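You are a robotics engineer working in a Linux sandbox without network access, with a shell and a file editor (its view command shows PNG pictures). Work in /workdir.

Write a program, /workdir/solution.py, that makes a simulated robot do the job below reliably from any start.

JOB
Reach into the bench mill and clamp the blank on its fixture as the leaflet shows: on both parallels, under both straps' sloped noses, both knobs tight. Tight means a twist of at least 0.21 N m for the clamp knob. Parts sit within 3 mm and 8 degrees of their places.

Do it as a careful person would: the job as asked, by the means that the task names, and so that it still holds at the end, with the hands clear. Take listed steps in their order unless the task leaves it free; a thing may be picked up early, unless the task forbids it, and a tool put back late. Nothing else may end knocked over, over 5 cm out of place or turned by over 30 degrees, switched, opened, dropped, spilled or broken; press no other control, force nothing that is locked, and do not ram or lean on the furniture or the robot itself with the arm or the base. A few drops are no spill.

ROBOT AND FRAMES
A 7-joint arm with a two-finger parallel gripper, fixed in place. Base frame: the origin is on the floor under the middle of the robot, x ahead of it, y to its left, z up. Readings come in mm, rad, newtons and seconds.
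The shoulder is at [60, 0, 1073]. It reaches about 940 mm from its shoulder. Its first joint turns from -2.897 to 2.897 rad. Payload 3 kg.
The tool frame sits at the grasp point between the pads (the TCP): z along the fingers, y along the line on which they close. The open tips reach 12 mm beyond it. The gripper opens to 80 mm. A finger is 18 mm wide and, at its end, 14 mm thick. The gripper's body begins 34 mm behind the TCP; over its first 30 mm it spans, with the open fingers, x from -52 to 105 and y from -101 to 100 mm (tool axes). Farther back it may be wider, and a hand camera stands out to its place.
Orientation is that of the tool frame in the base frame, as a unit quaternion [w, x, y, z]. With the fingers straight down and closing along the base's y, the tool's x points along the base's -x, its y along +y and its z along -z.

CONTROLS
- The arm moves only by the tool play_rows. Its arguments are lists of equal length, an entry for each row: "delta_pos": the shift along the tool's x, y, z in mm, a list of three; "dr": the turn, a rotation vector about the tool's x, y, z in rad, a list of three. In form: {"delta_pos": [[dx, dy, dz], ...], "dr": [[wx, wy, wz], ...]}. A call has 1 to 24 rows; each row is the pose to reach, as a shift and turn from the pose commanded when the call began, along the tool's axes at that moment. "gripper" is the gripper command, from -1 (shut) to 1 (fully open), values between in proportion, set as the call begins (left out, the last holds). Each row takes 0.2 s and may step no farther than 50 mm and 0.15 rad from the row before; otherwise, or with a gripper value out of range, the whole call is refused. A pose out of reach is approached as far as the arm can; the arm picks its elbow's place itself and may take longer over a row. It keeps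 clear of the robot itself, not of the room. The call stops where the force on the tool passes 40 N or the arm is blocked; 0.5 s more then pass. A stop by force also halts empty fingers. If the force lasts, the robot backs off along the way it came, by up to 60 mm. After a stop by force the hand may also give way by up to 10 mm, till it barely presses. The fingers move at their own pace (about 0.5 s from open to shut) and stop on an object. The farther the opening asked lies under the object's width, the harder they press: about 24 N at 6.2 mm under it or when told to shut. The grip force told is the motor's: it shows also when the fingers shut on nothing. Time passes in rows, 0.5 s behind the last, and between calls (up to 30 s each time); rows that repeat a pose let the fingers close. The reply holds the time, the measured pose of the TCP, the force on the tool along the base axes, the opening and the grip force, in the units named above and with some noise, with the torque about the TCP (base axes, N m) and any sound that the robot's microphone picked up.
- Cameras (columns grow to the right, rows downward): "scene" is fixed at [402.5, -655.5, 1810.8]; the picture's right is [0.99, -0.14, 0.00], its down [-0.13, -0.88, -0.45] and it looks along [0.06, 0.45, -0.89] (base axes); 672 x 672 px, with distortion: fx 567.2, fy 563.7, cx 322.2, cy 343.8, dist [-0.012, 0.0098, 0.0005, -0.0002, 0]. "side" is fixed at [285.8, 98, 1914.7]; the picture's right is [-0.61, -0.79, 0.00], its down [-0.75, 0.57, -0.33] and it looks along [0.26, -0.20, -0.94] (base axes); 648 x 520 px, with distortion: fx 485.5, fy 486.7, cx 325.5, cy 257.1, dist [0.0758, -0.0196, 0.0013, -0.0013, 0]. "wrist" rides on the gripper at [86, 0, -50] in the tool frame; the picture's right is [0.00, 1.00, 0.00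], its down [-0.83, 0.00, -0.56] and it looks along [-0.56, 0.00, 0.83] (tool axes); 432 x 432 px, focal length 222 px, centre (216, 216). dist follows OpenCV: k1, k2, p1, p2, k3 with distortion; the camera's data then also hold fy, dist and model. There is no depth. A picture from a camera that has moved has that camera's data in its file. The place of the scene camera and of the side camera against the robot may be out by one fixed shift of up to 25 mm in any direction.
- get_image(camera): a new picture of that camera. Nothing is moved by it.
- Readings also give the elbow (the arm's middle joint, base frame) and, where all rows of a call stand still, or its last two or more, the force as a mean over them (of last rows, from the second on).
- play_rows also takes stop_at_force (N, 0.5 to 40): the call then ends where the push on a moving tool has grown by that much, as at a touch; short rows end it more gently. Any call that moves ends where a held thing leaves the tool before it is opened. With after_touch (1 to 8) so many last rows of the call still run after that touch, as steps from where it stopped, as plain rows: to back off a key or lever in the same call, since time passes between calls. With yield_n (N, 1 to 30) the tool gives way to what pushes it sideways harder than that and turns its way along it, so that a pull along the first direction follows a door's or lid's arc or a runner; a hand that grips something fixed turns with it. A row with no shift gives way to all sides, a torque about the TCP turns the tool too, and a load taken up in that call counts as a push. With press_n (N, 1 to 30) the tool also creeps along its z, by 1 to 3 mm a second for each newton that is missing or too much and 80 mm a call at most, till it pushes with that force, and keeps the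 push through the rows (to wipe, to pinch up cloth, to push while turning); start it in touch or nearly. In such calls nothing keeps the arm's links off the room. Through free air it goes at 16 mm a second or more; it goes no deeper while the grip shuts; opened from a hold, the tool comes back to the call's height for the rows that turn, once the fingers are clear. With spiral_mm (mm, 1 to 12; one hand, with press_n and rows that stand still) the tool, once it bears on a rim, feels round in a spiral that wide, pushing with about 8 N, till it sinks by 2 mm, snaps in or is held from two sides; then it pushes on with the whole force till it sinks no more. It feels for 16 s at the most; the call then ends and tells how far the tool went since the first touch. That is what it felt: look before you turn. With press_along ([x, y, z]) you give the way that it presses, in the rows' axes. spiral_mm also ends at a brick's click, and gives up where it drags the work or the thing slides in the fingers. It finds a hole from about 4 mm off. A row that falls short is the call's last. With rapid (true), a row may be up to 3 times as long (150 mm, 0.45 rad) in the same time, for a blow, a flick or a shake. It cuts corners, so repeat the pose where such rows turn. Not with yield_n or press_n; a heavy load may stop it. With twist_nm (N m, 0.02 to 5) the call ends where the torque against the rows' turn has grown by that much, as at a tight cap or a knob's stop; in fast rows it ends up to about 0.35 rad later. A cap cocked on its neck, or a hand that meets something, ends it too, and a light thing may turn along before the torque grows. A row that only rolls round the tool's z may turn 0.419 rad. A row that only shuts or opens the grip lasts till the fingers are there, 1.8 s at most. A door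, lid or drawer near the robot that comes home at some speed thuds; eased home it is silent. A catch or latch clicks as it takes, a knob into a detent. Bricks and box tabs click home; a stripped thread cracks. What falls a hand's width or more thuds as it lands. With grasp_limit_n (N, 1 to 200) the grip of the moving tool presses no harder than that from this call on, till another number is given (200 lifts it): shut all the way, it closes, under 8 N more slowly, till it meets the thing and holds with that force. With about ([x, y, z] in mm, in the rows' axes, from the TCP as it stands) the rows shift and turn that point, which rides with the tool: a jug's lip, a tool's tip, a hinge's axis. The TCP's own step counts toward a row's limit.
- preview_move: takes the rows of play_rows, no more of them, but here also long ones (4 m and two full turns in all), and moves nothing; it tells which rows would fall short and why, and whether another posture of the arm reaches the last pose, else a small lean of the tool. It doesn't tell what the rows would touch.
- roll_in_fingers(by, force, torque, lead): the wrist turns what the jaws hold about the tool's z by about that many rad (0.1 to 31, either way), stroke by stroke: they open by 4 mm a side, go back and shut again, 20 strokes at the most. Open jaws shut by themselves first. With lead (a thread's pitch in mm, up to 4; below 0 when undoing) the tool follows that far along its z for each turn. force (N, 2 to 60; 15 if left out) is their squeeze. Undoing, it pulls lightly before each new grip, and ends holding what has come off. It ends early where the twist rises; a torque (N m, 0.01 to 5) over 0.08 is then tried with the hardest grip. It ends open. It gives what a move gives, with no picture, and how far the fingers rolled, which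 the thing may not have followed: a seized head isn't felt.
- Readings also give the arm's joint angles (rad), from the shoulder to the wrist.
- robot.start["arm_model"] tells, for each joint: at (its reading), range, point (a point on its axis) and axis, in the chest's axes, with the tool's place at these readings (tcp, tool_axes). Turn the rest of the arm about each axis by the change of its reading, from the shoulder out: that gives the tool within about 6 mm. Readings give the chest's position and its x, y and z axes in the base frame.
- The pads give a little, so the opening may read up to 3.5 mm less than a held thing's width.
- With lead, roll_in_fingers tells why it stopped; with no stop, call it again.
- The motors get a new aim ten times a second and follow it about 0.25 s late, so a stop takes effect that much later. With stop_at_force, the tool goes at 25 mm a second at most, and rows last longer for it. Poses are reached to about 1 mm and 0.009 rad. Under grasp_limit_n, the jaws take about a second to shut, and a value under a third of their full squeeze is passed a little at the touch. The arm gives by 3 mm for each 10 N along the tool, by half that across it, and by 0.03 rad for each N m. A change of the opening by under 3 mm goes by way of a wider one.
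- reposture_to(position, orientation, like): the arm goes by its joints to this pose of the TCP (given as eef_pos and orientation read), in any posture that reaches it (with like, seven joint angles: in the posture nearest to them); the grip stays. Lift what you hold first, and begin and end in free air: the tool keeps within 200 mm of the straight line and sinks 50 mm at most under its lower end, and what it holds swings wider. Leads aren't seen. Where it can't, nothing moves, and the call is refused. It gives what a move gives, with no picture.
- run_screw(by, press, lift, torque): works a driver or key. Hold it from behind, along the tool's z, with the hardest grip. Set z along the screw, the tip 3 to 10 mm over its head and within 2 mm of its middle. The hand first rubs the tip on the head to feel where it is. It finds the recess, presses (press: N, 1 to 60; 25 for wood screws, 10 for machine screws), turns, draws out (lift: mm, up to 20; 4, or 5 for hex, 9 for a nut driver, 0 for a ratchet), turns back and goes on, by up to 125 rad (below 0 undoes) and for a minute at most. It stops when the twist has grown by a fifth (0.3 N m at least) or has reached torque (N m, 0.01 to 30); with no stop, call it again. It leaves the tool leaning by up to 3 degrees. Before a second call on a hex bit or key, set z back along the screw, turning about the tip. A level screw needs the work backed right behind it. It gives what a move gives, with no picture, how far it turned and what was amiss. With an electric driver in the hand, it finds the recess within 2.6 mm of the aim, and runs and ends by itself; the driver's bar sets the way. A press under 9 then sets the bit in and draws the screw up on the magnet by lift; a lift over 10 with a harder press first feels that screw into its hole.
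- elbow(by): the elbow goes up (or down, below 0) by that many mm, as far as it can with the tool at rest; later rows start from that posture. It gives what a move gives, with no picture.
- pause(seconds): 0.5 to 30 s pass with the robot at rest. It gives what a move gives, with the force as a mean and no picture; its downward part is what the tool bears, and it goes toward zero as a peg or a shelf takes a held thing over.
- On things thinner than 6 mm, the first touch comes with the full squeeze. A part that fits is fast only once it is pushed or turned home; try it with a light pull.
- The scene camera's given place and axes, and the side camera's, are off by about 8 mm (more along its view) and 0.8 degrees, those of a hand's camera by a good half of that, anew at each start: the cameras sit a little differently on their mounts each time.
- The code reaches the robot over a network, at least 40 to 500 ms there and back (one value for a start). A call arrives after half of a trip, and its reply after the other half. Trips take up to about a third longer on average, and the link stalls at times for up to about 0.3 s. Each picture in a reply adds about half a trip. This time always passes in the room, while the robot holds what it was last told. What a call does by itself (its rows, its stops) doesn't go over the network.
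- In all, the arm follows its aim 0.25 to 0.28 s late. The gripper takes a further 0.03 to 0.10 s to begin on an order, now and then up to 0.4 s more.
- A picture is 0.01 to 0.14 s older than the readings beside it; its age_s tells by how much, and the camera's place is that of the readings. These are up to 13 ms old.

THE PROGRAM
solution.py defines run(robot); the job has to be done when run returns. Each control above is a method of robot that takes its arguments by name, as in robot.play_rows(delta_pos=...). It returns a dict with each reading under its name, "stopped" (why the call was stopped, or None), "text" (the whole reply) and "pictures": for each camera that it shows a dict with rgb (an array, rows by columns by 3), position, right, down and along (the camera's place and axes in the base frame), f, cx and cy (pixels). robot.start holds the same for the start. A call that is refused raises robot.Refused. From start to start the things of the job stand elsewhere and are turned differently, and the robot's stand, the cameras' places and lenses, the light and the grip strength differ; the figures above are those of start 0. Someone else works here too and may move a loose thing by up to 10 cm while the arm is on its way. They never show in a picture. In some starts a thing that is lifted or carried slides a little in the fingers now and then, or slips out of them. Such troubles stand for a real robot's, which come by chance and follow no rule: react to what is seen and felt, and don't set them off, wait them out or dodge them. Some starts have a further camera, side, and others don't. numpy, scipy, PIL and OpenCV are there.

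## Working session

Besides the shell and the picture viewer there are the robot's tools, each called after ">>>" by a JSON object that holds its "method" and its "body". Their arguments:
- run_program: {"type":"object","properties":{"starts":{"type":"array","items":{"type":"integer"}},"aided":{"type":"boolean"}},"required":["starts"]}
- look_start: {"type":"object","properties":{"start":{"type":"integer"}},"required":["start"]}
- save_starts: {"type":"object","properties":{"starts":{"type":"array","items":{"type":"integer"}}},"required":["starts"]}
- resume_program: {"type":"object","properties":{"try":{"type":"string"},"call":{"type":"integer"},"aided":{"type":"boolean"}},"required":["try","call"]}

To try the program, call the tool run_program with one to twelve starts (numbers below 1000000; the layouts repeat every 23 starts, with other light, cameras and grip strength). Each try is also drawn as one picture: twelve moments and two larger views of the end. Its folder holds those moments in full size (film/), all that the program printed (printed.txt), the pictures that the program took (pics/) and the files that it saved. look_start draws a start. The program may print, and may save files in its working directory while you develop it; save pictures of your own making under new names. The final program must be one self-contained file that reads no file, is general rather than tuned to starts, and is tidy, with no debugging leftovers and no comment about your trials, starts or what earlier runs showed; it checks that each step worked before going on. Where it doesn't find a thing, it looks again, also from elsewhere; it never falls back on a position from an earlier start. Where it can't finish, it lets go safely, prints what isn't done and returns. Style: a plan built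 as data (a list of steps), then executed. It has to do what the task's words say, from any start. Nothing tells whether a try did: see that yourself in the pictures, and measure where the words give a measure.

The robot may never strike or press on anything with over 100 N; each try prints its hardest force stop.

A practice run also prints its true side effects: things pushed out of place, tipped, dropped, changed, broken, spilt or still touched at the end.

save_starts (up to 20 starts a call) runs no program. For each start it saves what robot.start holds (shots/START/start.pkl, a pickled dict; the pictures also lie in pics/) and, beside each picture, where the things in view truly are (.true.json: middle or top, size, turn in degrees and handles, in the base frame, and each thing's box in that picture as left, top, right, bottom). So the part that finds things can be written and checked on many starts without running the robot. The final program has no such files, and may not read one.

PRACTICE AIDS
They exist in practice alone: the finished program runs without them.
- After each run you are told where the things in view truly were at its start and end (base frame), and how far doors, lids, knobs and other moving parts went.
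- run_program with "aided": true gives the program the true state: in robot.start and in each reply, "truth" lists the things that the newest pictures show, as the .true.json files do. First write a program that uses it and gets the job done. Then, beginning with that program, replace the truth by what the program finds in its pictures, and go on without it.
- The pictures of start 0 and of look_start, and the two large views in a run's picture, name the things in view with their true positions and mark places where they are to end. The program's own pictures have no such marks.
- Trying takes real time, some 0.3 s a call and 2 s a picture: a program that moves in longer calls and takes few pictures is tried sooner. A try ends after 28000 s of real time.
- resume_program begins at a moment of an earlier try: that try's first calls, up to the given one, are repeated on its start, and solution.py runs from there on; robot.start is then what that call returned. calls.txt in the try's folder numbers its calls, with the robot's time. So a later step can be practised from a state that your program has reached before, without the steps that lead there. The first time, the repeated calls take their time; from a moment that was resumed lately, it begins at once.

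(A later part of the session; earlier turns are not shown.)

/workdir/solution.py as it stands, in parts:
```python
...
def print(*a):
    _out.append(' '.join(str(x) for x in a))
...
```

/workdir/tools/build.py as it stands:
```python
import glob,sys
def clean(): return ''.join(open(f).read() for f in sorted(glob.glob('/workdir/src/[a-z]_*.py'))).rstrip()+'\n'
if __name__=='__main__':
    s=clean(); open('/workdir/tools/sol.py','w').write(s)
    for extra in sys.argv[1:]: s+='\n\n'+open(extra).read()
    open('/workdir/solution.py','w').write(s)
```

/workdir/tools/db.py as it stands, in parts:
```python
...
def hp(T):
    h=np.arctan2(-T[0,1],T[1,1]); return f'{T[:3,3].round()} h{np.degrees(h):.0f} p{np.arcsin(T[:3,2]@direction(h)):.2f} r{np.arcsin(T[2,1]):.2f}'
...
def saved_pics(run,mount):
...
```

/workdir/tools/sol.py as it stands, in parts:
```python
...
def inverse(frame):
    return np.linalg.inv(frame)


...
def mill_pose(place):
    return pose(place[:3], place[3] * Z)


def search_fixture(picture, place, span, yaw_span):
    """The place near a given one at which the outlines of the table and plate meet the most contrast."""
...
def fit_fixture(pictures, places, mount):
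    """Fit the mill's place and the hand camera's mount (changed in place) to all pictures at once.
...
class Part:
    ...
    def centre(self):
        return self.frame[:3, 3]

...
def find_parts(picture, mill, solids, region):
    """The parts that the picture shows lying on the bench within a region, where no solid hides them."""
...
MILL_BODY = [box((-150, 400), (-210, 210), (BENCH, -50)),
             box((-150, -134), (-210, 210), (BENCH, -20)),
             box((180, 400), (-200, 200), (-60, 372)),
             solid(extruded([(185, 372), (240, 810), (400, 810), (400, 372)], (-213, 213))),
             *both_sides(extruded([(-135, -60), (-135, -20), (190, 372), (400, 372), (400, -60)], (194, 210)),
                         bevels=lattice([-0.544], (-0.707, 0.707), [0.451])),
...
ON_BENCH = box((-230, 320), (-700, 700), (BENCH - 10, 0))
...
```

```bash
cd /workdir && cat src/b_camera.py; python3 -m pyflakes tools/sol.py 2>&1 | head; for s in 160 161 162 170; do echo == $s; grep -v roll_in runs/042_start$s/out.txt | grep -B3 -A4 -E 'NOT SEATED|given up|not there|LOST' | cut -c1-130; done
```

```text
# ------------------------------------------------------------------------------------------------------------- pictures

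CAMERA_IN_TOOL = pose((86.2, 0, -50.2), -0.5974 * Y) @ pose(turn=QUARTER * Z)
MOUNT_SPREAD = np.array([5, 5, 5, 0.01, 0.01, 0.01])
FINGER_ROW = 275
FINGER_OUTLINE = np.vstack([lattice((-10, 10), (0.3, 15), (-10, 13)), lattice((-12, 12), (6, 30), [-40])])
PALM = box((-24, 24), (-110, 110), (-60, -32))


def white_balance(data):
    """The gains that make the open fingers, in the hand camera's lower corners, grey."""
    corners = np.asarray(data["rgb"], np.float32)[-45:, np.r_[-50:50], :3]
    colour = np.median(corners, axis=(0, 1)) + 1
    return colour.mean() / colour


class Picture:
    """A picture with its camera. The hand camera's pose is the tool's, corrected by `mount`."""

    def __init__(self, data, tool_position=None, mount=None, opening=0.0, gains=1.0):
        self.rgb = np.asarray(data["rgb"], np.float32)[..., :3] * gains
        self.grey = cv2.GaussianBlur(self.rgb.mean(2), (0, 0), 0.6)
        colour = cv2.GaussianBlur(self.rgb, (0, 0), 0.8) + 4
        red, green, blue = np.moveaxis(colour / colour.mean(2, keepdims=True), 2, 0)
        self.greenness = green - (red + blue) / 2
        self.likeness = {"red": np.clip((red - 1.7 * green + 0.7 * blue - 0.15) / 0.25, 0, 1),
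                         "blue": np.clip((blue - green - 0.1) / 0.17, 0, 1)}
        unpainted = (1 - sum(self.likeness.values())).clip(0)
        self.likeness["steel"] = np.clip((0.16 - self.greenness) / 0.11, 0, 1) * unpainted
        self.focal = np.array([data["f"], data.get("fy", data["f"])], float)
        self.centre = np.array([data["cx"], data["cy"]], float)
        self.size = np.array(self.grey.shape[::-1])
        self.mount, self.opening, self.tensors = mount, opening, {}
        axes = Rotation.from_matrix(np.array([data["right"], data["down"], data["along"]], float).T)
        self.given = pose(data["position"], axes.as_rotvec())
        if mount is not None:
            self.tool = self.given @ inverse(CAMERA_IN_TOOL)
            self.tool[:3, 3] = tool_position
            self.given = self.tool @ CAMERA_IN_TOOL

    def camera(self, mount=None):
        mount = self.mount if mount is None else mount
        return self.given if mount is None else self.given @ pose(mount[:3], mount[3:])

    def eye(self):
        return self.camera()[:3, 3]

    def project(self, points, mount=None):
        camera = self.camera(mount)
        seen = (points - camera[:3, 3]) @ camera[:3, :3]
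        return self.focal * seen[..., :2] / np.maximum(seen[..., 2:], 1.0) + self.centre

    def on_level(self, pixels, height):
        """Where the rays through these pixels meet a level plane."""
        camera = self.camera()
        flat = (np.asarray(pixels, float) - self.centre) / self.focal
        rays = np.concatenate([flat, np.ones_like(flat[..., :1])], -1) @ camera[:3, :3].T
        return camera[:3, 3] + rays * (height - camera[2, 3]) / np.minimum(rays[..., 2:], -1e-3)

    def holds(self, pixels, border=3):
        return ((pixels > border) & (pixels < self.size - 1 - border)).all(-1)

    def edge_tensor(self, blur):
        """For each pixel the products xx, xy and yy of the colours' relative slopes."""
        if blur not in self.tensors:
            y, x = np.gradient(np.log(cv2.GaussianBlur(self.rgb, (0, 0), blur) + 25), axis=(0, 1))
            self.tensors[blur] = blur * np.stack([(x * x).mean(2), (x * y).mean(2), (y * y).mean(2)], 2)
        return self.tensors[blur]

    def behind_fingers(self, points):
        if self.mount is None:
            return np.zeros(len(points), bool)
        local = inverse(self.tool)
        hand = both_sides(FINGER_OUTLINE + self.opening / 2 * Y) + [PALM]
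        return hidden(apply(local, self.eye()), apply(local, points), hand)


def sample(image, pixels):
    return map_coordinates(image, [pixels[..., 1], pixels[..., 0]], order=1, mode="nearest")


def line_edge(start, end, bright, count):
    """Edge samples, one row each: the point, the edge's direction and the way to its brighter side."""
    start, end = np.asarray(start, float), np.asarray(end, float)
    share = (np.arange(count)[:, None] + 1) / (count + 1)
    return np.hstack([start + share * (end - start), np.tile([*unit(end - start), *bright], (count, 1))])


def circle_edge(centre, radius, bright_outside, count):
    angle = np.arange(count) * 2 * np.pi / count
    out = np.c_[np.cos(angle), np.sin(angle), 0 * angle]
    return np.hstack([centre + radius * out, np.cross(Z, out), out if bright_outside else -out])


def edge_pixels(picture, frame, edges):
    """The samples in the picture: their pixels, and the directions across and along them."""
    at, ahead, aside = (picture.project(apply(frame, edges[:, :3] + 0.1 * step))
                        for step in (0, edges[:, 3:6], edges[:, 6:9]))
    along = unit(ahead - at)
    across = np.c_[-along[:, 1], along[:, 0]]
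    return at, across * np.where(((aside - at) * across).sum(1, keepdims=True) < 0, -1, 1), along


def profiles(image, at, across, along, reach):
    """The image's slope across each sample, in half pixels from -reach to reach."""
    offsets = np.arange(-reach - 0.5, reach + 0.6, 0.5)
    line = at[:, None] + offsets[:, None] * across[:, None]
    value = np.mean([sample(image, line + side * along[:, None]) for side in (-0.7, 0, 0.7)], 0)
    return value[:, 2:] - value[:, :-2]


def steepest(slopes, floor):
    """The offset of each profile's peak in pixels, and whether it is a clear one."""
    rows, middle = np.arange(len(slopes)), slopes.shape[1] // 2
    peak = np.clip(slopes.argmax(1), 1, slopes.shape[1] - 2)
    before, top, after = (slopes[rows, peak + step] for step in (-1, 0, 1))
    fine = np.clip((before - after) / (2 * np.minimum(before - 2 * top + after, -1e-6)), -1, 1)
    return (peak - middle + fine) / 2, (top >= before) & (top >= after) & (top > floor)


def robust_fit(misses, guess, prior, spread, scale, rounds=4):
    """Gauss-Newton with Cauchy weights. `misses` gives pixel errors; `spread` weighs the prior."""
    values = np.array(guess, float)
    for _ in range(rounds):
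        miss = misses(values)
        slope = np.array([misses(values + step) - miss for step in np.diag(spread) * 1e-3]).T * 1e3
        weight = 1 / (1 + (miss / scale) ** 2)
        normal = slope.T @ (slope * weight[:, None]) + np.eye(len(values))
        values -= spread * np.linalg.solve(normal, slope.T @ (weight * miss) + (values - prior) / spread)
    return values


python3.13: No module named pyflakes
== 160
   lowered [ 0.3 -0.4  7.7] [-0.1 -0.2  0.2] [-0.7, 0.8, -0.5]
   #53 play_rows stopped in row 3: it sank and bears again, or is held from two sides ['the tool went since the first touch: [-1.3
   seen [0.7 0.8 1. ] [ 5.5 -4.3  0.7] 0.58
   NOT SEATED [16.2  0.7  6. ] [ 7.7  0.9 90.6]
seat parallel [16.  1.  6.] [17.  0.  5.] 9 w 12.0 t 125.2
   refined [ 0. -0. -0.] [-0.  0.  0.] 0.58
   gripped True 11.8 31.1
   lowered [-0.5  0.2  5.6] [-0.  -0.1  0.1] [0.0, -0.8, -1.7]
== 161
   lowered [ 0.5 -0.2 -0.3] [ 0.1 -0.1 -0.1] [0.2, 0.0, -0.3]
   seen [ 0.4 -0.  -0.1] [ 0.7 -0.   0.1] 0.74
drag strap [  16. -267.  -93.] [ -62. -330.  -93.] 54 w 0.0 t 335.2
   not there
drag strap [  14. -266.  -93.] [ -34. -330.  -93.] 54 w 0.0 t 351.7
   refined [ 0.2 -0.1  0. ] [ 0.  -0.  -0.2] 0.88
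seat strap [ -33. -330.  -93.] [  0. -62.  46.] 10 w 24.0 t 375.2
   refined [ 0.1 -0.5 -0. ] [-0.  -0.   0.1] 0.89
== 162
   seen [-0.1 -0.1 -0.9] [ 1.4 -0.6 -0.5] 0.61
done: both parallels in their pockets
seat blank [-154.  300.  -89.] [ 0.  0. 28.] 6 w 48.0 t 285.0
   not there
drag blank [-106.  283.  -89.] [-162.  261.  -89.] 54 w 0.0 t 296.6
   refined [-0. -0.  0.] [ 0. -0. -0.] 0.55
seat blank [-157.  262.  -89.] [ 0.  0. 28.] 4 w 48.0 t 318.8
   refined [-0.2 -0.2 -0. ] [-0.   0.  -0.1] 0.79
   gripped True 47.9 35.7
   #186 play_rows stopped in row 4: the held thing left the tool 
   LOST blank at [-158.  265.  -52.]
a blank slipped out of the fingers
seat blank [-157.  262.  -89.] [ 0.  0. 28.] 4 w 48.0 t 334.9
   refined [ 0.6  0.2 -0. ] [ 0.  0. -0.] 0.86
   gripped True 48.1 35.9
== 170
   refined [ 0.1 -0.1 -0. ] [ 0.  -0.  -0.6] 0.88
   gripped True 47.7 38.2
   #115 play_rows stopped in row 9: the held thing left the tool ['heard: thud']
   LOST blank at [-71. 280. 126.]
a blank slipped out of the fingers
seat blank [-106.  383.  -89.] [ 0.  0. 28.] 1 w 48.0 t 240.4
   refined [-0.8  0.9  0. ] [-0.  -0.  -0.1] 0.75
   gripped True 47.6 37.2
   #126 play_rows stopped in row 5: the held thing left the tool 
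   LOST blank at [-80. 386. -10.]
a blank slipped out of the fingers
seat blank [-94. 381. -89.] [ 0.  0. 28.] 1 w 48.0 t 259.4
   refined [-0.   0.4  0. ] [-0. -0. -0.] 0.83
   gripped True 47.7 38.2
```

```bash
cd /workdir && python3 tools/build.py && cp solution.py /tmp/final_candidate2.py && cp -r src /tmp/src_bak11 && wc -l solution.py && grep -c -E '.{121,}' solution.py; grep -n -i -E 'truth|pickle|open\(|start [0-9]|trial|debug|TODO' solution.py; python3 - <<'EOF'
import ast,re,collections
s=open('solution.py').read(); t=ast.parse(s)
words=collections.Counter(re.findall(r'[A-Za-z_]\w*',s))
for n in ast.walk(t):
    if isinstance(n,(ast.FunctionDef,ast.ClassDef)) and words[n.name]<2: print('unused',n.name)
    if isinstance(n,ast.FunctionDef):
        st={x.id for x in ast.walk(n) if isinstance(x,ast.Name) and isinstance(x.ctx,ast.Store)}|{a.arg for a in n.args.args}
        ld={x.id for x in ast.walk(n) if isinstance(x,ast.Name) and isinstance(x.ctx,ast.Load)}
        u=st-ld-{'_','self'}
        if u: print(n.name,u)
for n in t.body:
    if isinstance(n,ast.Assign):
        for x in ast.walk(n.targets[0]):
            if isinstance(x,ast.Name) and words[x.id]<2: print('unused',x.id)
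EOF
grep -n '#' solution.py | cut -c1-30,90-130
```

```text
2032 solution.py
0
unused run
unused __len__
unused __getitem__
35:# ----------------------------------------------------- poses
154:# -------------------------------------------------- pictures
286:# --------------------------------------- finding the fixture
454:# ------------------------------------------------- the parts
734:# ----------------------------- parts that lie any way at all
839:# --------------------------------------------------- the arm
1048:# -------------------------------------------- choosing moves
1404:# ------------------------------------ getting about the mill
1555:# ------------------------------------ keeping track of parts
1754:# ---------------------------------------- handling the parts
```

>>> {"method": "run_program", "body": {"starts": [1012,1013,1014,1015,1016,1017,1018,1019,1020,1021,1022,1023], "aided": false}}

```text
start 1012: the program ran to its end; ended at 867 s after 396 calls; force stops 0; side effects: none; picture: runs/043_start1012/film.png
truly, at the start (base frame, mm): short blank middle [879.0, 141.0, 751.0], turned 82.0 degrees; short parallel middle [767.0, 28.0, 752.0], turned 105.0 degrees; clamp strap middle [473.0, -425.0, 747.0], turned -67.0 degrees; short parallel middle [852.0, -27.0, 752.0], turned -50.0 degrees; clamp strap middle [294.0, -351.0, 747.0], turned -55.0 degrees; clamp knob middle [533.0, -505.0, 752.0], turned -101.0 degrees; clamp knob middle [522.0, -604.0, 752.0], turned -39.0 degrees
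truly, at the end (base frame, mm): short blank middle [650.0, -226.0, 868.0], turned 45.0 degrees; short parallel middle [663.0, -239.0, 845.0], turned 45.0 degrees; clamp strap middle [607.0, -270.0, 886.0], turned -135.0 degrees; short parallel middle [639.0, -215.0, 845.0], turned -135.0 degrees; clamp strap middle [693.0, -183.0, 886.0], turned 44.0 degrees; clamp knob middle [607.0, -270.0, 905.0], turned 105.0 degrees; clamp knob middle [694.0, -183.0, 905.0], turned 158.0 degrees
fixture at [ 650.5 -226.5  839. ], turned -44.9 degrees, from 7 views
done: the fixture found
done: the parts looked for
done: both parallels in their pockets
done: the blank on the parallels
done: both straps on their studs, noses on the blank
a knob bears a twist of 0.46 N m
a knob bears a twist of 0.44 N m
done: both knobs tight
done: the hand clear

start 1013: the program ran to its end; ended at 1116 s after 462 calls; force stops 1, the hardest at 40 N; side effects: none; picture: runs/043_start1013/film.png
truly, at the start (base frame, mm): short blank middle [365.0, 699.0, 751.0], turned -86.0 degrees; short parallel middle [359.0, 518.0, 752.0], turned 93.0 degrees; clamp strap middle [473.0, 83.0, 747.0], turned -152.0 degrees; short parallel middle [485.0, 667.0, 752.0], turned 61.0 degrees; clamp strap middle [555.0, 147.0, 747.0], turned -149.0 degrees; clamp knob middle [631.0, -19.0, 752.0], turned -152.0 degrees; clamp knob middle [640.0, 91.0, 752.0], turned 105.0 degrees
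truly, at the end (base frame, mm): short blank middle [520.0, 400.0, 868.0], turned -91.0 degrees; clamp strap middle [520.0, 461.0, 886.0], turned 90.0 degrees; short parallel middle [503.0, 400.0, 845.0], turned 90.0 degrees; clamp strap middle [520.0, 339.0, 886.0], turned -90.0 degrees; clamp knob middle [520.0, 462.0, 905.0], turned 21.0 degrees; clamp knob middle [520.0, 338.0, 905.0], turned 69.0 degrees
fixture at [519.8 400.5 839.9], turned 0.1 degrees, from 7 views
done: the fixture found
done: the parts looked for
done: both parallels in their pockets
done: the blank on the parallels
done: both straps on their studs, noses on the blank
a knob bears a twist of 0.39 N m
a knob bears a twist of 0.38 N m
done: both knobs tight
done: the hand clear

start 1014: the program ran to its end; ended at 1142 s after 410 calls; force stops 0; side effects: none; picture: runs/043_start1014/film.png
truly, at the start (base frame, mm): short blank middle [405.0, 693.0, 751.0], turned -43.0 degrees; short parallel middle [421.0, 598.0, 752.0], turned 151.0 degrees; clamp strap middle [357.0, 23.0, 747.0], turned -42.0 degrees; short parallel middle [296.0, 669.0, 752.0], turned 141.0 degrees; clamp knob middle [323.0, 88.0, 752.0], turned 6.0 degrees; clamp knob middle [429.0, -128.0, 752.0], turned -27.0 degrees
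truly, at the end (base frame, mm): short blank middle [471.0, 351.0, 868.0], turned -90.0 degrees; short parallel middle [453.0, 351.0, 845.0], turned 90.0 degrees; clamp strap middle [470.0, 411.0, 886.0], turned 90.0 degrees; short parallel middle [487.0, 350.0, 845.0], turned 89.0 degrees; clamp strap middle [471.0, 288.0, 886.0], turned -90.0 degrees; clamp knob middle [470.0, 288.0, 905.0], turned -122.0 degrees; clamp knob middle [470.0, 412.0, 905.0], turned 147.0 degrees
fixture at [470.5 350.  841.4], turned 0.0 degrees, from 7 views
done: the fixture found
done: the parts looked for
done: both parallels in their pockets
done: the blank on the parallels
a strap slipped out of the fingers
a strap slipped out of the fingers
done: both straps on their studs, noses on the blank
a knob bears a twist of 0.38 N m
a knob bears a twist of 0.39 N m
done: both knobs tight
done: the hand clear

start 1015: the program ran to its end; ended at 835 s after 359 calls; force stops 0; side effects: none; picture: runs/043_start1015/film.png
truly, at the start (base frame, mm): short blank middle [512.0, 699.0, 751.0], turned 18.0 degrees; short parallel middle [575.0, 497.0, 752.0], turned -116.0 degrees; clamp strap middle [669.0, -26.0, 747.0], turned 77.0 degrees; short parallel middle [436.0, 600.0, 752.0], turned -60.0 degrees; clamp strap middle [518.0, -45.0, 747.0], turned -2.0 degrees; clamp knob middle [409.0, -64.0, 752.0], turned 47.0 degrees; clamp knob middle [411.0, 15.0, 752.0], turned -75.0 degrees
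truly, at the end (base frame, mm): short blank middle [570.0, 251.0, 868.0], turned 90.0 degrees; short parallel middle [553.0, 250.0, 845.0], turned -90.0 degrees; clamp strap middle [570.0, 312.0, 886.0], turned 90.0 degrees; short parallel middle [587.0, 250.0, 845.0], turned -90.0 degrees; clamp strap middle [570.0, 188.0, 886.0], turned -90.0 degrees; clamp knob middle [570.0, 312.0, 905.0], turned -101.0 degrees; clamp knob middle [570.0, 188.0, 905.0], turned 179.0 degrees
fixture at [569.9 250.1 838.8], turned 0.1 degrees, from 7 views
done: the fixture found
done: the parts looked for
done: both parallels in their pockets
done: the blank on the parallels
done: both straps on their studs, noses on the blank
a knob bears a twist of 0.39 N m
a knob bears a twist of 0.38 N m
done: both knobs tight
done: the hand clear

start 1016: the program ran to its end; ended at 1587 s after 675 calls; force stops 0; side effects: fx knob0 on the floor; picture: runs/043_start1016/film.png
truly, at the start (base frame, mm): short blank middle [594.0, -192.0, 751.0], turned 130.0 degrees; short parallel middle [766.0, -357.0, 752.0], turned 133.0 degrees; clamp strap middle [65.0, -691.0, 747.0], turned 39.0 degrees; short parallel middle [478.0, -239.0, 752.0], turned -145.0 degrees; clamp strap middle [244.0, -771.0, 747.0], turned 146.0 degrees; clamp knob middle [176.0, -581.0, 752.0], turned 24.0 degrees; clamp knob middle [144.0, -778.0, 752.0], turned 34.0 degrees
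truly, at the end (base frame, mm): short blank middle [474.0, -474.0, 868.0], turned 45.0 degrees; short parallel middle [486.0, -486.0, 845.0], turned -135.0 degrees; clamp strap middle [518.0, -430.0, 886.0], turned 45.0 degrees; short parallel middle [462.0, -462.0, 845.0], turned -135.0 degrees; clamp strap middle [431.0, -517.0, 886.0], turned -135.0 degrees; clamp knob middle [59.0, -686.0, 14.0], turned -128.0 degrees; clamp knob middle [517.0, -430.0, 905.0], turned -35.0 degrees
fixture at [ 473.6 -474.1  840.1], turned -45.0 degrees, from 7 views
done: the fixture found
done: the parts looked for
done: both parallels in their pockets
a move with a blank was given up: something lies where it was to go
done: the blank on the parallels
a strap slipped out of the fingers
done: both straps on their studs, noses on the blank
a knob bears a twist of 0.43 N m
stopped: a knob cannot be found; not done: both knobs tight

start 1017: the program ran to its end; ended at 884 s after 369 calls; force stops 0; side effects: none; picture: runs/043_start1017/film.png
truly, at the start (base frame, mm): short blank middle [165.0, 392.0, 751.0], turned -43.0 degrees; short parallel middle [51.0, 518.0, 752.0], turned 114.0 degrees; clamp strap middle [522.0, 155.0, 747.0], turned -63.0 degrees; short parallel middle [145.0, 580.0, 752.0], turned -166.0 degrees; clamp strap middle [654.0, 177.0, 747.0], turned 46.0 degrees; clamp knob middle [657.0, 83.0, 752.0], turned 155.0 degrees; clamp knob middle [689.0, 299.0, 752.0], turned 46.0 degrees
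truly, at the end (base frame, mm): short blank middle [368.0, 438.0, 868.0], turned -45.0 degrees; short parallel middle [380.0, 450.0, 845.0], turned 135.0 degrees; clamp strap middle [324.0, 482.0, 886.0], turned 135.0 degrees; short parallel middle [356.0, 426.0, 845.0], turned 135.0 degrees; clamp strap middle [412.0, 395.0, 886.0], turned -45.0 degrees; clamp knob middle [324.0, 482.0, 905.0], turned 11.0 degrees; clamp knob middle [412.0, 395.0, 905.0], turned -121.0 degrees
fixture at [367.7 438.3 840.5], turned 44.9 degrees, from 7 views
done: the fixture found
done: the parts looked for
done: both parallels in their pockets
done: the blank on the parallels
a strap slipped out of the fingers
done: both straps on their studs, noses on the blank
a knob bears a twist of 0.44 N m
a knob bears a twist of 0.41 N m
done: both knobs tight
done: the hand clear

start 1018: the program ran to its end; ended at 1240 s after 575 calls; force stops 0; side effects: none; picture: runs/043_start1018/film.png
truly, at the start (base frame, mm): short blank middle [835.0, -420.0, 751.0], turned 110.0 degrees; short parallel middle [714.0, -521.0, 752.0], turned 81.0 degrees; clamp strap middle [71.0, -385.0, 747.0], turned 168.0 degrees; short parallel middle [684.0, -344.0, 752.0], turned -171.0 degrees; clamp strap middle [162.0, -649.0, 747.0], turned 145.0 degrees; clamp knob middle [-22.0, -663.0, 752.0], turned 22.0 degrees; clamp knob middle [128.0, -523.0, 752.0], turned -28.0 degrees
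truly, at the end (base frame, mm): short blank middle [400.0, -520.0, 868.0], turned 0.0 degrees; short parallel middle [401.0, -503.0, 845.0], turned -180.0 degrees; clamp strap middle [338.0, -520.0, 886.0], turned -180.0 degrees; short parallel middle [399.0, -537.0, 845.0], turned -180.0 degrees; clamp strap middle [461.0, -520.0, 886.0], turned 2.0 degrees; clamp knob middle [462.0, -520.0, 905.0], turned -31.0 degrees; clamp knob middle [338.0, -520.0, 905.0], turned -169.0 degrees
fixture at [ 399.9 -520.2  839.7], turned -90.0 degrees, from 7 views
done: the fixture found
done: the parts looked for
a parallel slipped out of the fingers
a parallel slipped out of the fingers
done: both parallels in their pockets
a blank slipped out of the fingers
done: the blank on the parallels
a strap slipped out of the fingers
done: both straps on their studs, noses on the blank
a knob bears a twist of 0.42 N m
a knob slipped out of the fingers
a knob bears a twist of 0.45 N m
done: both knobs tight
done: the hand clear

start 1019: the program ran to its end; ended at 1081 s after 429 calls; force stops 0; side effects: none; picture: runs/043_start1019/film.png
truly, at the start (base frame, mm): short blank middle [557.0, 720.0, 751.0], turned -19.0 degrees; short parallel middle [482.0, 521.0, 752.0], turned 52.0 degrees; clamp strap middle [395.0, 148.0, 747.0], turned 82.0 degrees; short parallel middle [630.0, 501.0, 752.0], turned 7.0 degrees; clamp strap middle [547.0, -126.0, 747.0], turned -76.0 degrees; clamp knob middle [461.0, -72.0, 752.0], turned -12.0 degrees; clamp knob middle [628.0, -10.0, 752.0], turned -66.0 degrees
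truly, at the end (base frame, mm): short blank middle [570.0, 251.0, 868.0], turned -90.0 degrees; short parallel middle [587.0, 250.0, 845.0], turned 90.0 degrees; clamp strap middle [570.0, 188.0, 886.0], turned -90.0 degrees; short parallel middle [553.0, 250.0, 845.0], turned 90.0 degrees; clamp strap middle [570.0, 312.0, 886.0], turned 90.0 degrees; clamp knob middle [570.0, 312.0, 905.0], turned -93.0 degrees; clamp knob middle [570.0, 188.0, 905.0], turned 143.0 degrees
fixture at [569.9 250.  841.2], turned 0.0 degrees, from 7 views
done: the fixture found
done: the parts looked for
done: both parallels in their pockets
a blank slipped out of the fingers
done: the blank on the parallels
a strap slipped out of the fingers
a strap slipped out of the fingers
done: both straps on their studs, noses on the blank
a knob bears a twist of 0.41 N m
a knob bears a twist of 0.42 N m
done: both knobs tight
done: the hand clear

start 1020: the program ran to its end; ended at 1085 s after 447 calls; force stops 0; side effects: none; picture: runs/043_start1020/film.png
truly, at the start (base frame, mm): short blank middle [769.0, 176.0, 751.0], turned 41.0 degrees; short parallel middle [531.0, 98.0, 752.0], turned -146.0 degrees; clamp strap middle [373.0, -220.0, 747.0], turned -161.0 degrees; short parallel middle [840.0, -26.0, 752.0], turned 141.0 degrees; clamp strap middle [319.0, -429.0, 747.0], turned 40.0 degrees; clamp knob middle [316.0, -272.0, 752.0], turned -139.0 degrees; clamp knob middle [310.0, -90.0, 752.0], turned 17.0 degrees
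truly, at the end (base frame, mm): short blank middle [579.0, -85.0, 868.0], turned 45.0 degrees; short parallel middle [592.0, -97.0, 845.0], turned 45.0 degrees; clamp strap middle [536.0, -128.0, 886.0], turned -135.0 degrees; short parallel middle [568.0, -73.0, 845.0], turned -135.0 degrees; clamp strap middle [624.0, -41.0, 886.0], turned 45.0 degrees; clamp knob middle [624.0, -41.0, 905.0], turned 142.0 degrees; clamp knob middle [536.0, -129.0, 905.0], turned -51.0 degrees
fixture at [579.9 -84.9 839.3], turned -45.1 degrees, from 7 views
done: the fixture found
done: the parts looked for
done: both parallels in their pockets
done: the blank on the parallels
done: both straps on their studs, noses on the blank
a knob bears a twist of 0.40 N m
a knob bears a twist of 0.45 N m
done: both knobs tight
done: the hand clear

start 1021: the program ran to its end; ended at 989 s after 386 calls; force stops 0; side effects: none; picture: runs/043_start1021/film.png
truly, at the start (base frame, mm): short blank middle [193.0, 843.0, 751.0], turned 58.0 degrees; short parallel middle [390.0, 751.0, 752.0], turned 37.0 degrees; clamp strap middle [740.0, 273.0, 747.0], turned 64.0 degrees; short parallel middle [259.0, 751.0, 752.0], turned -145.0 degrees; clamp strap middle [366.0, 419.0, 747.0], turned 137.0 degrees; clamp knob middle [644.0, 189.0, 752.0], turned 11.0 degrees; clamp knob middle [719.0, 201.0, 752.0], turned -40.0 degrees
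truly, at the end (base frame, mm): short blank middle [509.0, 510.0, 868.0], turned 135.0 degrees; short parallel middle [497.0, 497.0, 845.0], turned -45.0 degrees; clamp strap middle [466.0, 553.0, 886.0], turned 135.0 degrees; short parallel middle [522.0, 521.0, 845.0], turned 135.0 degrees; clamp strap middle [553.0, 465.0, 886.0], turned -45.0 degrees; clamp knob middle [465.0, 553.0, 905.0], turned 179.0 degrees; clamp knob middle [553.0, 465.0, 905.0], turned -166.0 degrees
fixture at [509.1 509.1 840.4], turned 44.8 degrees, from 7 views
done: the fixture found
done: the parts looked for
a parallel slipped out of the fingers
done: both parallels in their pockets
done: the blank on the parallels
done: both straps on their studs, noses on the blank
a knob bears a twist of 0.48 N m
a knob bears a twist of 0.38 N m
done: both knobs tight
done: the hand clear

start 1022: the program ran to its end; ended at 797 s after 328 calls; force stops 0; side effects: none; picture: runs/043_start1022/film.png
truly, at the start (base frame, mm): short blank middle [-10.0, 787.0, 751.0], turned -12.0 degrees; short parallel middle [-90.0, 675.0, 752.0], turned 14.0 degrees; clamp strap middle [530.0, 274.0, 747.0], turned 120.0 degrees; short parallel middle [89.0, 677.0, 752.0], turned 99.0 degrees; clamp strap middle [682.0, 285.0, 747.0], turned 56.0 degrees; clamp knob middle [471.0, 101.0, 752.0], turned 146.0 degrees; clamp knob middle [451.0, 247.0, 752.0], turned 116.0 degrees
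truly, at the end (base frame, mm): short blank middle [297.0, 509.0, 868.0], turned -45.0 degrees; short parallel middle [309.0, 521.0, 845.0], turned -44.0 degrees; clamp strap middle [340.0, 465.0, 886.0], turned -45.0 degrees; short parallel middle [284.0, 497.0, 845.0], turned 135.0 degrees; clamp strap middle [253.0, 552.0, 886.0], turned 135.0 degrees; clamp knob middle [253.0, 553.0, 905.0], turned 52.0 degrees; clamp knob middle [341.0, 465.0, 905.0], turned -7.0 degrees
fixture at [297.  509.1 840.6], turned 45.0 degrees, from 7 views
done: the fixture found
done: the parts looked for
done: both parallels in their pockets
done: the blank on the parallels
done: both straps on their studs, noses on the blank
a knob bears a twist of 0.47 N m
a knob bears a twist of 0.39 N m
done: both knobs tight
done: the hand clear

start 1023: the program ran to its end; ended at 950 s after 367 calls; force stops 0; side effects: none; picture: runs/043_start1023/film.png
truly, at the start (base frame, mm): short blank middle [938.0, -43.0, 751.0], turned -81.0 degrees; short parallel middle [850.0, 4.0, 752.0], turned 6.0 degrees; clamp strap middle [358.0, -365.0, 747.0], turned -61.0 degrees; short parallel middle [877.0, -174.0, 752.0], turned -52.0 degrees; clamp strap middle [305.0, -557.0, 747.0], turned -171.0 degrees; clamp knob middle [423.0, -474.0, 752.0], turned -18.0 degrees; clamp knob middle [535.0, -558.0, 752.0], turned -142.0 degrees
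truly, at the end (base frame, mm): short blank middle [651.0, -298.0, 868.0], turned -135.0 degrees; short parallel middle [663.0, -309.0, 845.0], turned 45.0 degrees; clamp strap middle [607.0, -341.0, 886.0], turned -135.0 degrees; short parallel middle [639.0, -285.0, 845.0], turned -135.0 degrees; clamp strap middle [695.0, -253.0, 886.0], turned 45.0 degrees; clamp knob middle [694.0, -253.0, 905.0], turned -143.0 degrees; clamp knob middle [607.0, -341.0, 905.0], turned 74.0 degrees
fixture at [ 650.6 -297.1  841.2], turned -44.9 degrees, from 7 views
done: the fixture found
done: the parts looked for
done: both parallels in their pockets
done: the blank on the parallels
done: both straps on their studs, noses on the blank
a knob bears a twist of 0.40 N m
a knob bears a twist of 0.41 N m
done: both knobs tight
done: the hand clear
```

View /workdir/runs/043_start1016/film.png

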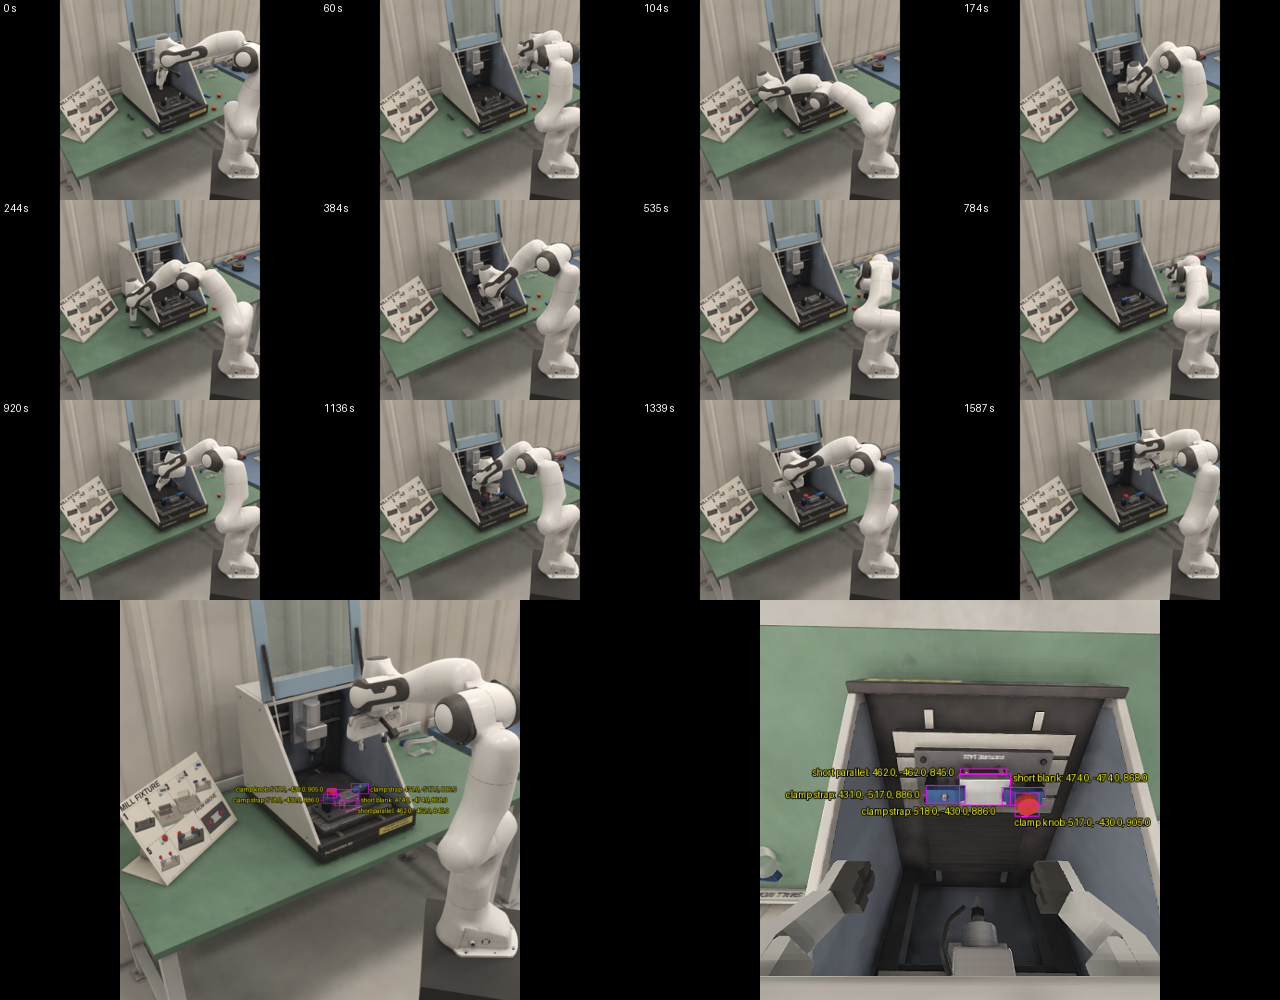

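```bash
cd /workdir; ls runs/043_start1016; head -5 runs/043_start1016/calls.txt | cut -c1-300; grep -n -i -E 'thud|heard' runs/043_start1016/calls.txt | cut -c1-200; ls runs/043_start1016/pics | wc -l; grep -v -E 'as much as' runs/043_start1013/calls.txt | grep -i -E 'stop|40' | cut -c1-200 | head
```

```text
calls.txt
film
film.png
pics
printed.txt
solution.py
1 5.6 s play_rows
2 8.5 s reposture_to
3 9.1 s get_image
4 12.3 s play_rows
5 14.2 s reposture_to
312
40 74.7 s play_rows
73 140.8 s play_rows
140 295.6 s reposture_to
164 340.1 s play_rows
195 404.0 s play_rows
196 405.4 s reposture_to
197 405.7 s get_image
198 407.7 s play_rows
240 501.6 s play_rows
259 540.9 s play_rows
```

```bash
cd /workdir && grep get_image runs/043_start1016/calls.txt | awk '{printf "%d:%s@%d ", NR,$1,$2}'; echo; ls runs/043_start1016/pics | grep png | head -8
```

```text
1:3@9 2:6@14 3:8@17 4:10@20 5:12@24 6:15@31 7:17@34 8:19@39 9:22@44 10:25@49 11:28@55 12:32@64 13:35@72 14:40@85 15:43@92 16:50@106 17:56@116 18:60@126 19:71@154 20:77@166 21:80@173 22:88@198 23:100@222 24:106@232 25:111@244 26:122@270 27:128@282 28:131@288 29:136@301 30:139@306 31:141@309 32:143@312 33:145@316 34:148@323 35:150@326 36:152@330 37:155@335 38:158@340 39:161@346 40:163@355 41:167@363 42:172@380 43:178@394 44:185@410 45:191@422 46:196@430 47:199@435 48:206@450 49:212@461 50:216@472 51:228@497 52:234@509 53:237@517 54:242@528 55:253@554 56:259@567 57:262@574 58:267@590 59:277@615 60:280@620 61:283@625 62:293@649 63:299@662 64:302@671 65:317@713 66:323@724 67:327@738 68:334@753 69:340@764 70:344@773 71:355@803 72:361@814 73:365@823 74:376@849 75:382@862 76:385@868 77:390@882 78:393@887 79:395@889 80:397@893 81:399@896 82:402@904 83:404@906 84:406@911 85:409@916 86:412@921 87:415@927 88:418@933 89:421@939 90:424@946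 91:429@958 92:433@969 93:438@980 94:443@996 95:445@999 96:452@1018 97:463@1045 98:512@1240 99:514@1246 100:518@1256 101:521@1260 102:523@1264 103:525@1267 104:528@1275 105:530@1277 106:532@1282 107:535@1287 108:538@1292 109:541@1298 110:544@1304 111:547@1310 112:550@1317 113:555@1329 114:559@1340 115:564@1351 116:569@1368 117:571@1371 118:574@1376 119:576@1379 120:579@1384 121:582@1390 122:586@1401 123:588@1406 124:591@1411 125:593@1414 126:595@1419 127:598@1423 128:600@1426 129:602@1430 130:605@1437 131:607@1440 132:609@1444 133:612@1449 134:615@1455 135:618@1460 136:621@1466 137:623@1468 138:625@1472 139:627@1476 140:630@1483 141:632@1486 142:634@1490 143:637@1495 144:640@1501 145:643@1506 146:646@1512 147:649@1519 148:652@1526 149:656@1536 150:661@1550 151:666@1560 152:671@1577 153:673@1580 
000_scene.png
000_side.png
000_wrist.png
004_wrist.png
008_wrist.png
010_wrist.png
013_wrist.png
015_wrist.png
```

```bash
cd /workdir && cat > /tmp/m.py <<'EOF'
import sys,glob,cv2,numpy as np
run,a,b,cols,w=sys.argv[1],*map(int,sys.argv[2:6])
fs=sorted(glob.glob(f'/workdir/runs/{run}/pics/*_wrist.png'))
calls=[l.split() for l in open(f'/workdir/runs/{run}/calls.txt') if 'get_image' in l]
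ims=[]
for k in range(a,b+1):
    im=cv2.resize(cv2.imread(fs[k]),(w,w),interpolation=cv2.INTER_AREA); cv2.putText(im,f'{k} c{calls[k-1][0]} {calls[k-1][1]}s',(4,14),0,0.5,(0,255,255),1); ims.append(im)
while len(ims)%cols: ims.append(0*ims[0])
cv2.imwrite('/workdir/view/m.png',np.vstack([np.hstack(ims[i:i+cols]) for i in range(0,len(ims),cols)]))
EOF
cp /tmp/m.py tools/sheet.py; python3 tools/sheet.py 043_start1016 53 76 6 260
```

```text
(no output)
```

View /workdir/view/m.png

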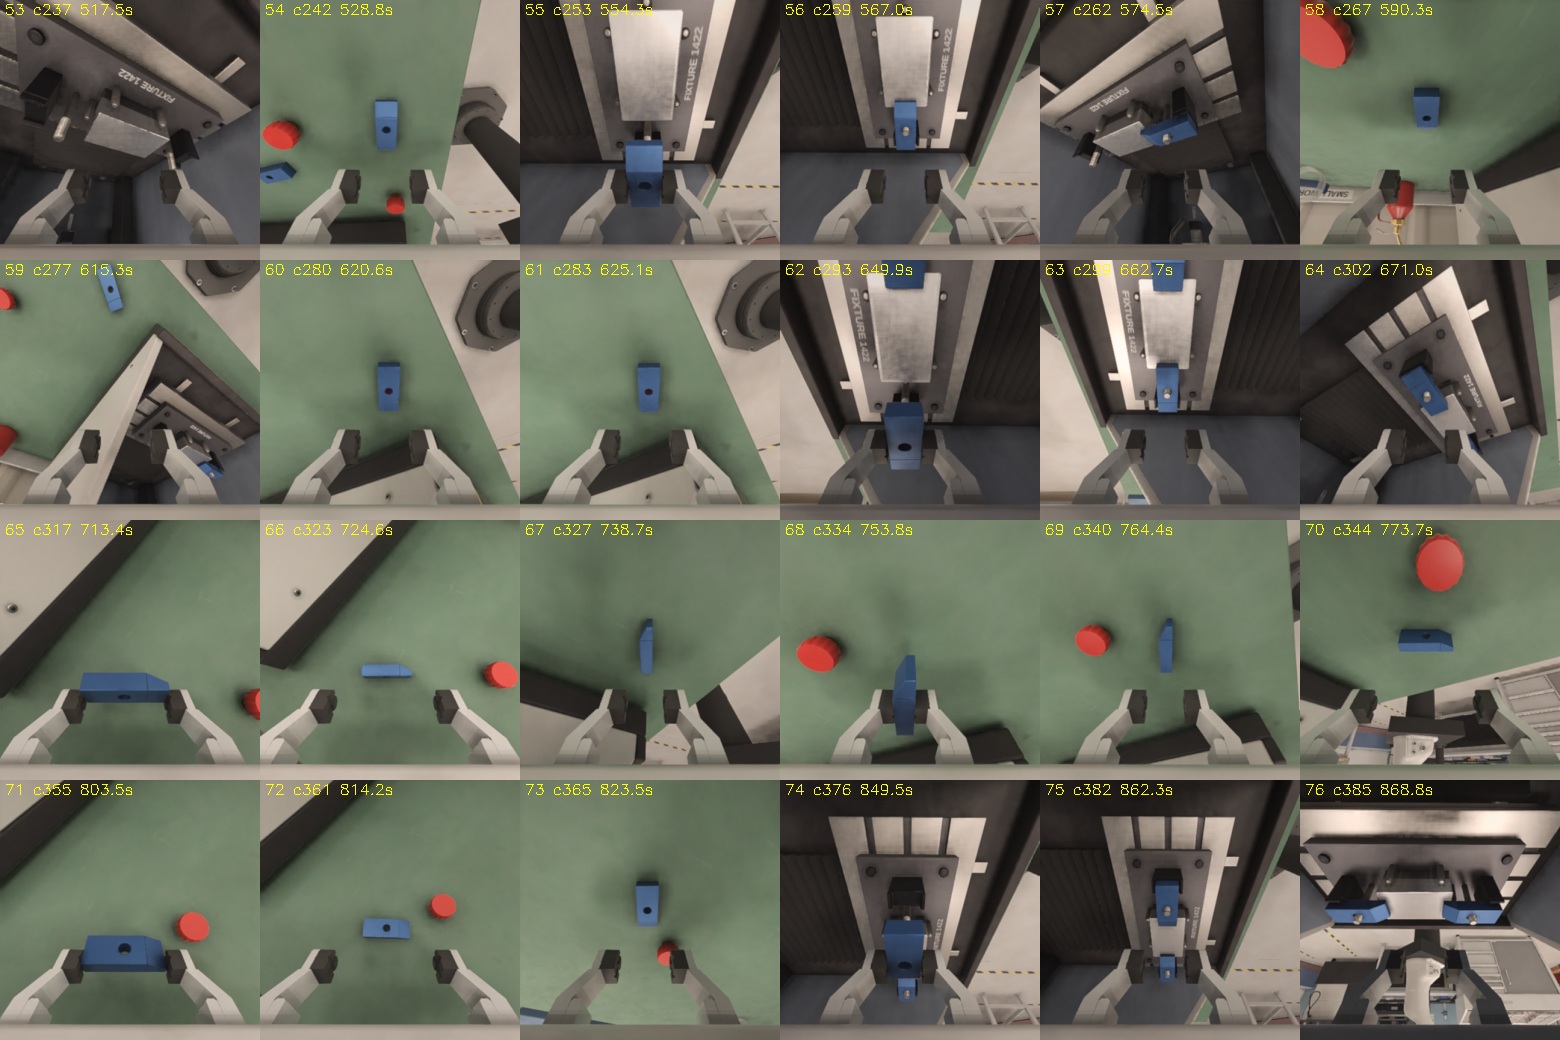

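```bash
cd /workdir && cat > /tmp/t2.py <<'EOF'
from db import *
mount=np.zeros(6); ps=saved_pics('043_start1016',mount)
pl=np.array([473.6,-474.1,840.1,np.radians(-45)]); pl,sh=fit_fixture(ps[1:8],[search_fixture(p,pl,14,.015) for p in ps[1:8]],mount)
M=mill_pose(pl)
for k in (54,58,59,60):
    p=ps[k]; print(k,hp(inverse(M)@p.tool),[(q.kind.name,q.centre.round().tolist(),round(q.frame[2,2],1)) for q in find_parts(p,M,MILL_BODY,ON_BENCH)])
EOF
cd tools && OMP_NUM_THREADS=1 PYTHONPATH=$PYTHONPATH:. timeout 500 python3 /tmp/t2.py; sed -n 262,280p ../runs/043_start1016/calls.txt | xargs; cd ..;  grep -c get_image runs/043_start1013/calls.txt; python3 tools/sheet.py 043_start1013 14 61 8 200
```

```text
54 [-135. -441.  -14.] h85 p0.00 r-0.00 [('knob', [-18.0, -449.0, -88.0], np.float64(1.0)), ('knob', [-134.0, -287.0, -87.0], np.float64(1.0)), ('strap', [-135.0, -443.0, -93.0], np.float64(1.0)), ('strap', [47.0, -374.0, -93.0], np.float64(1.0))]
58 [  36. -376.  -12.] h12 p0.37 r-0.00 [('knob', [-17.0, -448.0, -87.0], np.float64(1.0)), ('strap', [48.0, -373.0, -93.0], np.float64(1.0)), ('parallel', [280.0, -605.0, -94.0], np.float64(0.0))]
59 [ -75. -223.  142.] h36 p-0.00 r-0.00 [('knob', [-18.0, -447.0, -88.0], np.float64(1.0)), ('strap', [-138.0, -307.0, -93.0], np.float64(1.0))]
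60 [-137. -309.  -14.] h55 p-0.00 r-0.00 [('strap', [-139.0, -307.0, -93.0], np.float64(-1.0))]
262 574.5 s get_image 263 579.8 s play_rows 264 584.6 s play_rows 265 587.3 s play_rows 266 589.8 s play_rows 267 590.3 s get_image 268 593.9 s play_rows 269 597.0 s play_rows 270 598.8 s play_rows 271 600.7 s play_rows 272 602.7 s play_rows 273 608.8 s play_rows 274 611.4 s play_rows 275 613.3 s play_rows 276 614.7 s play_rows 277 615.3 s get_image 278 617.8 s play_rows 279 620.0 s play_rows 280 620.6 s get_image
66
```

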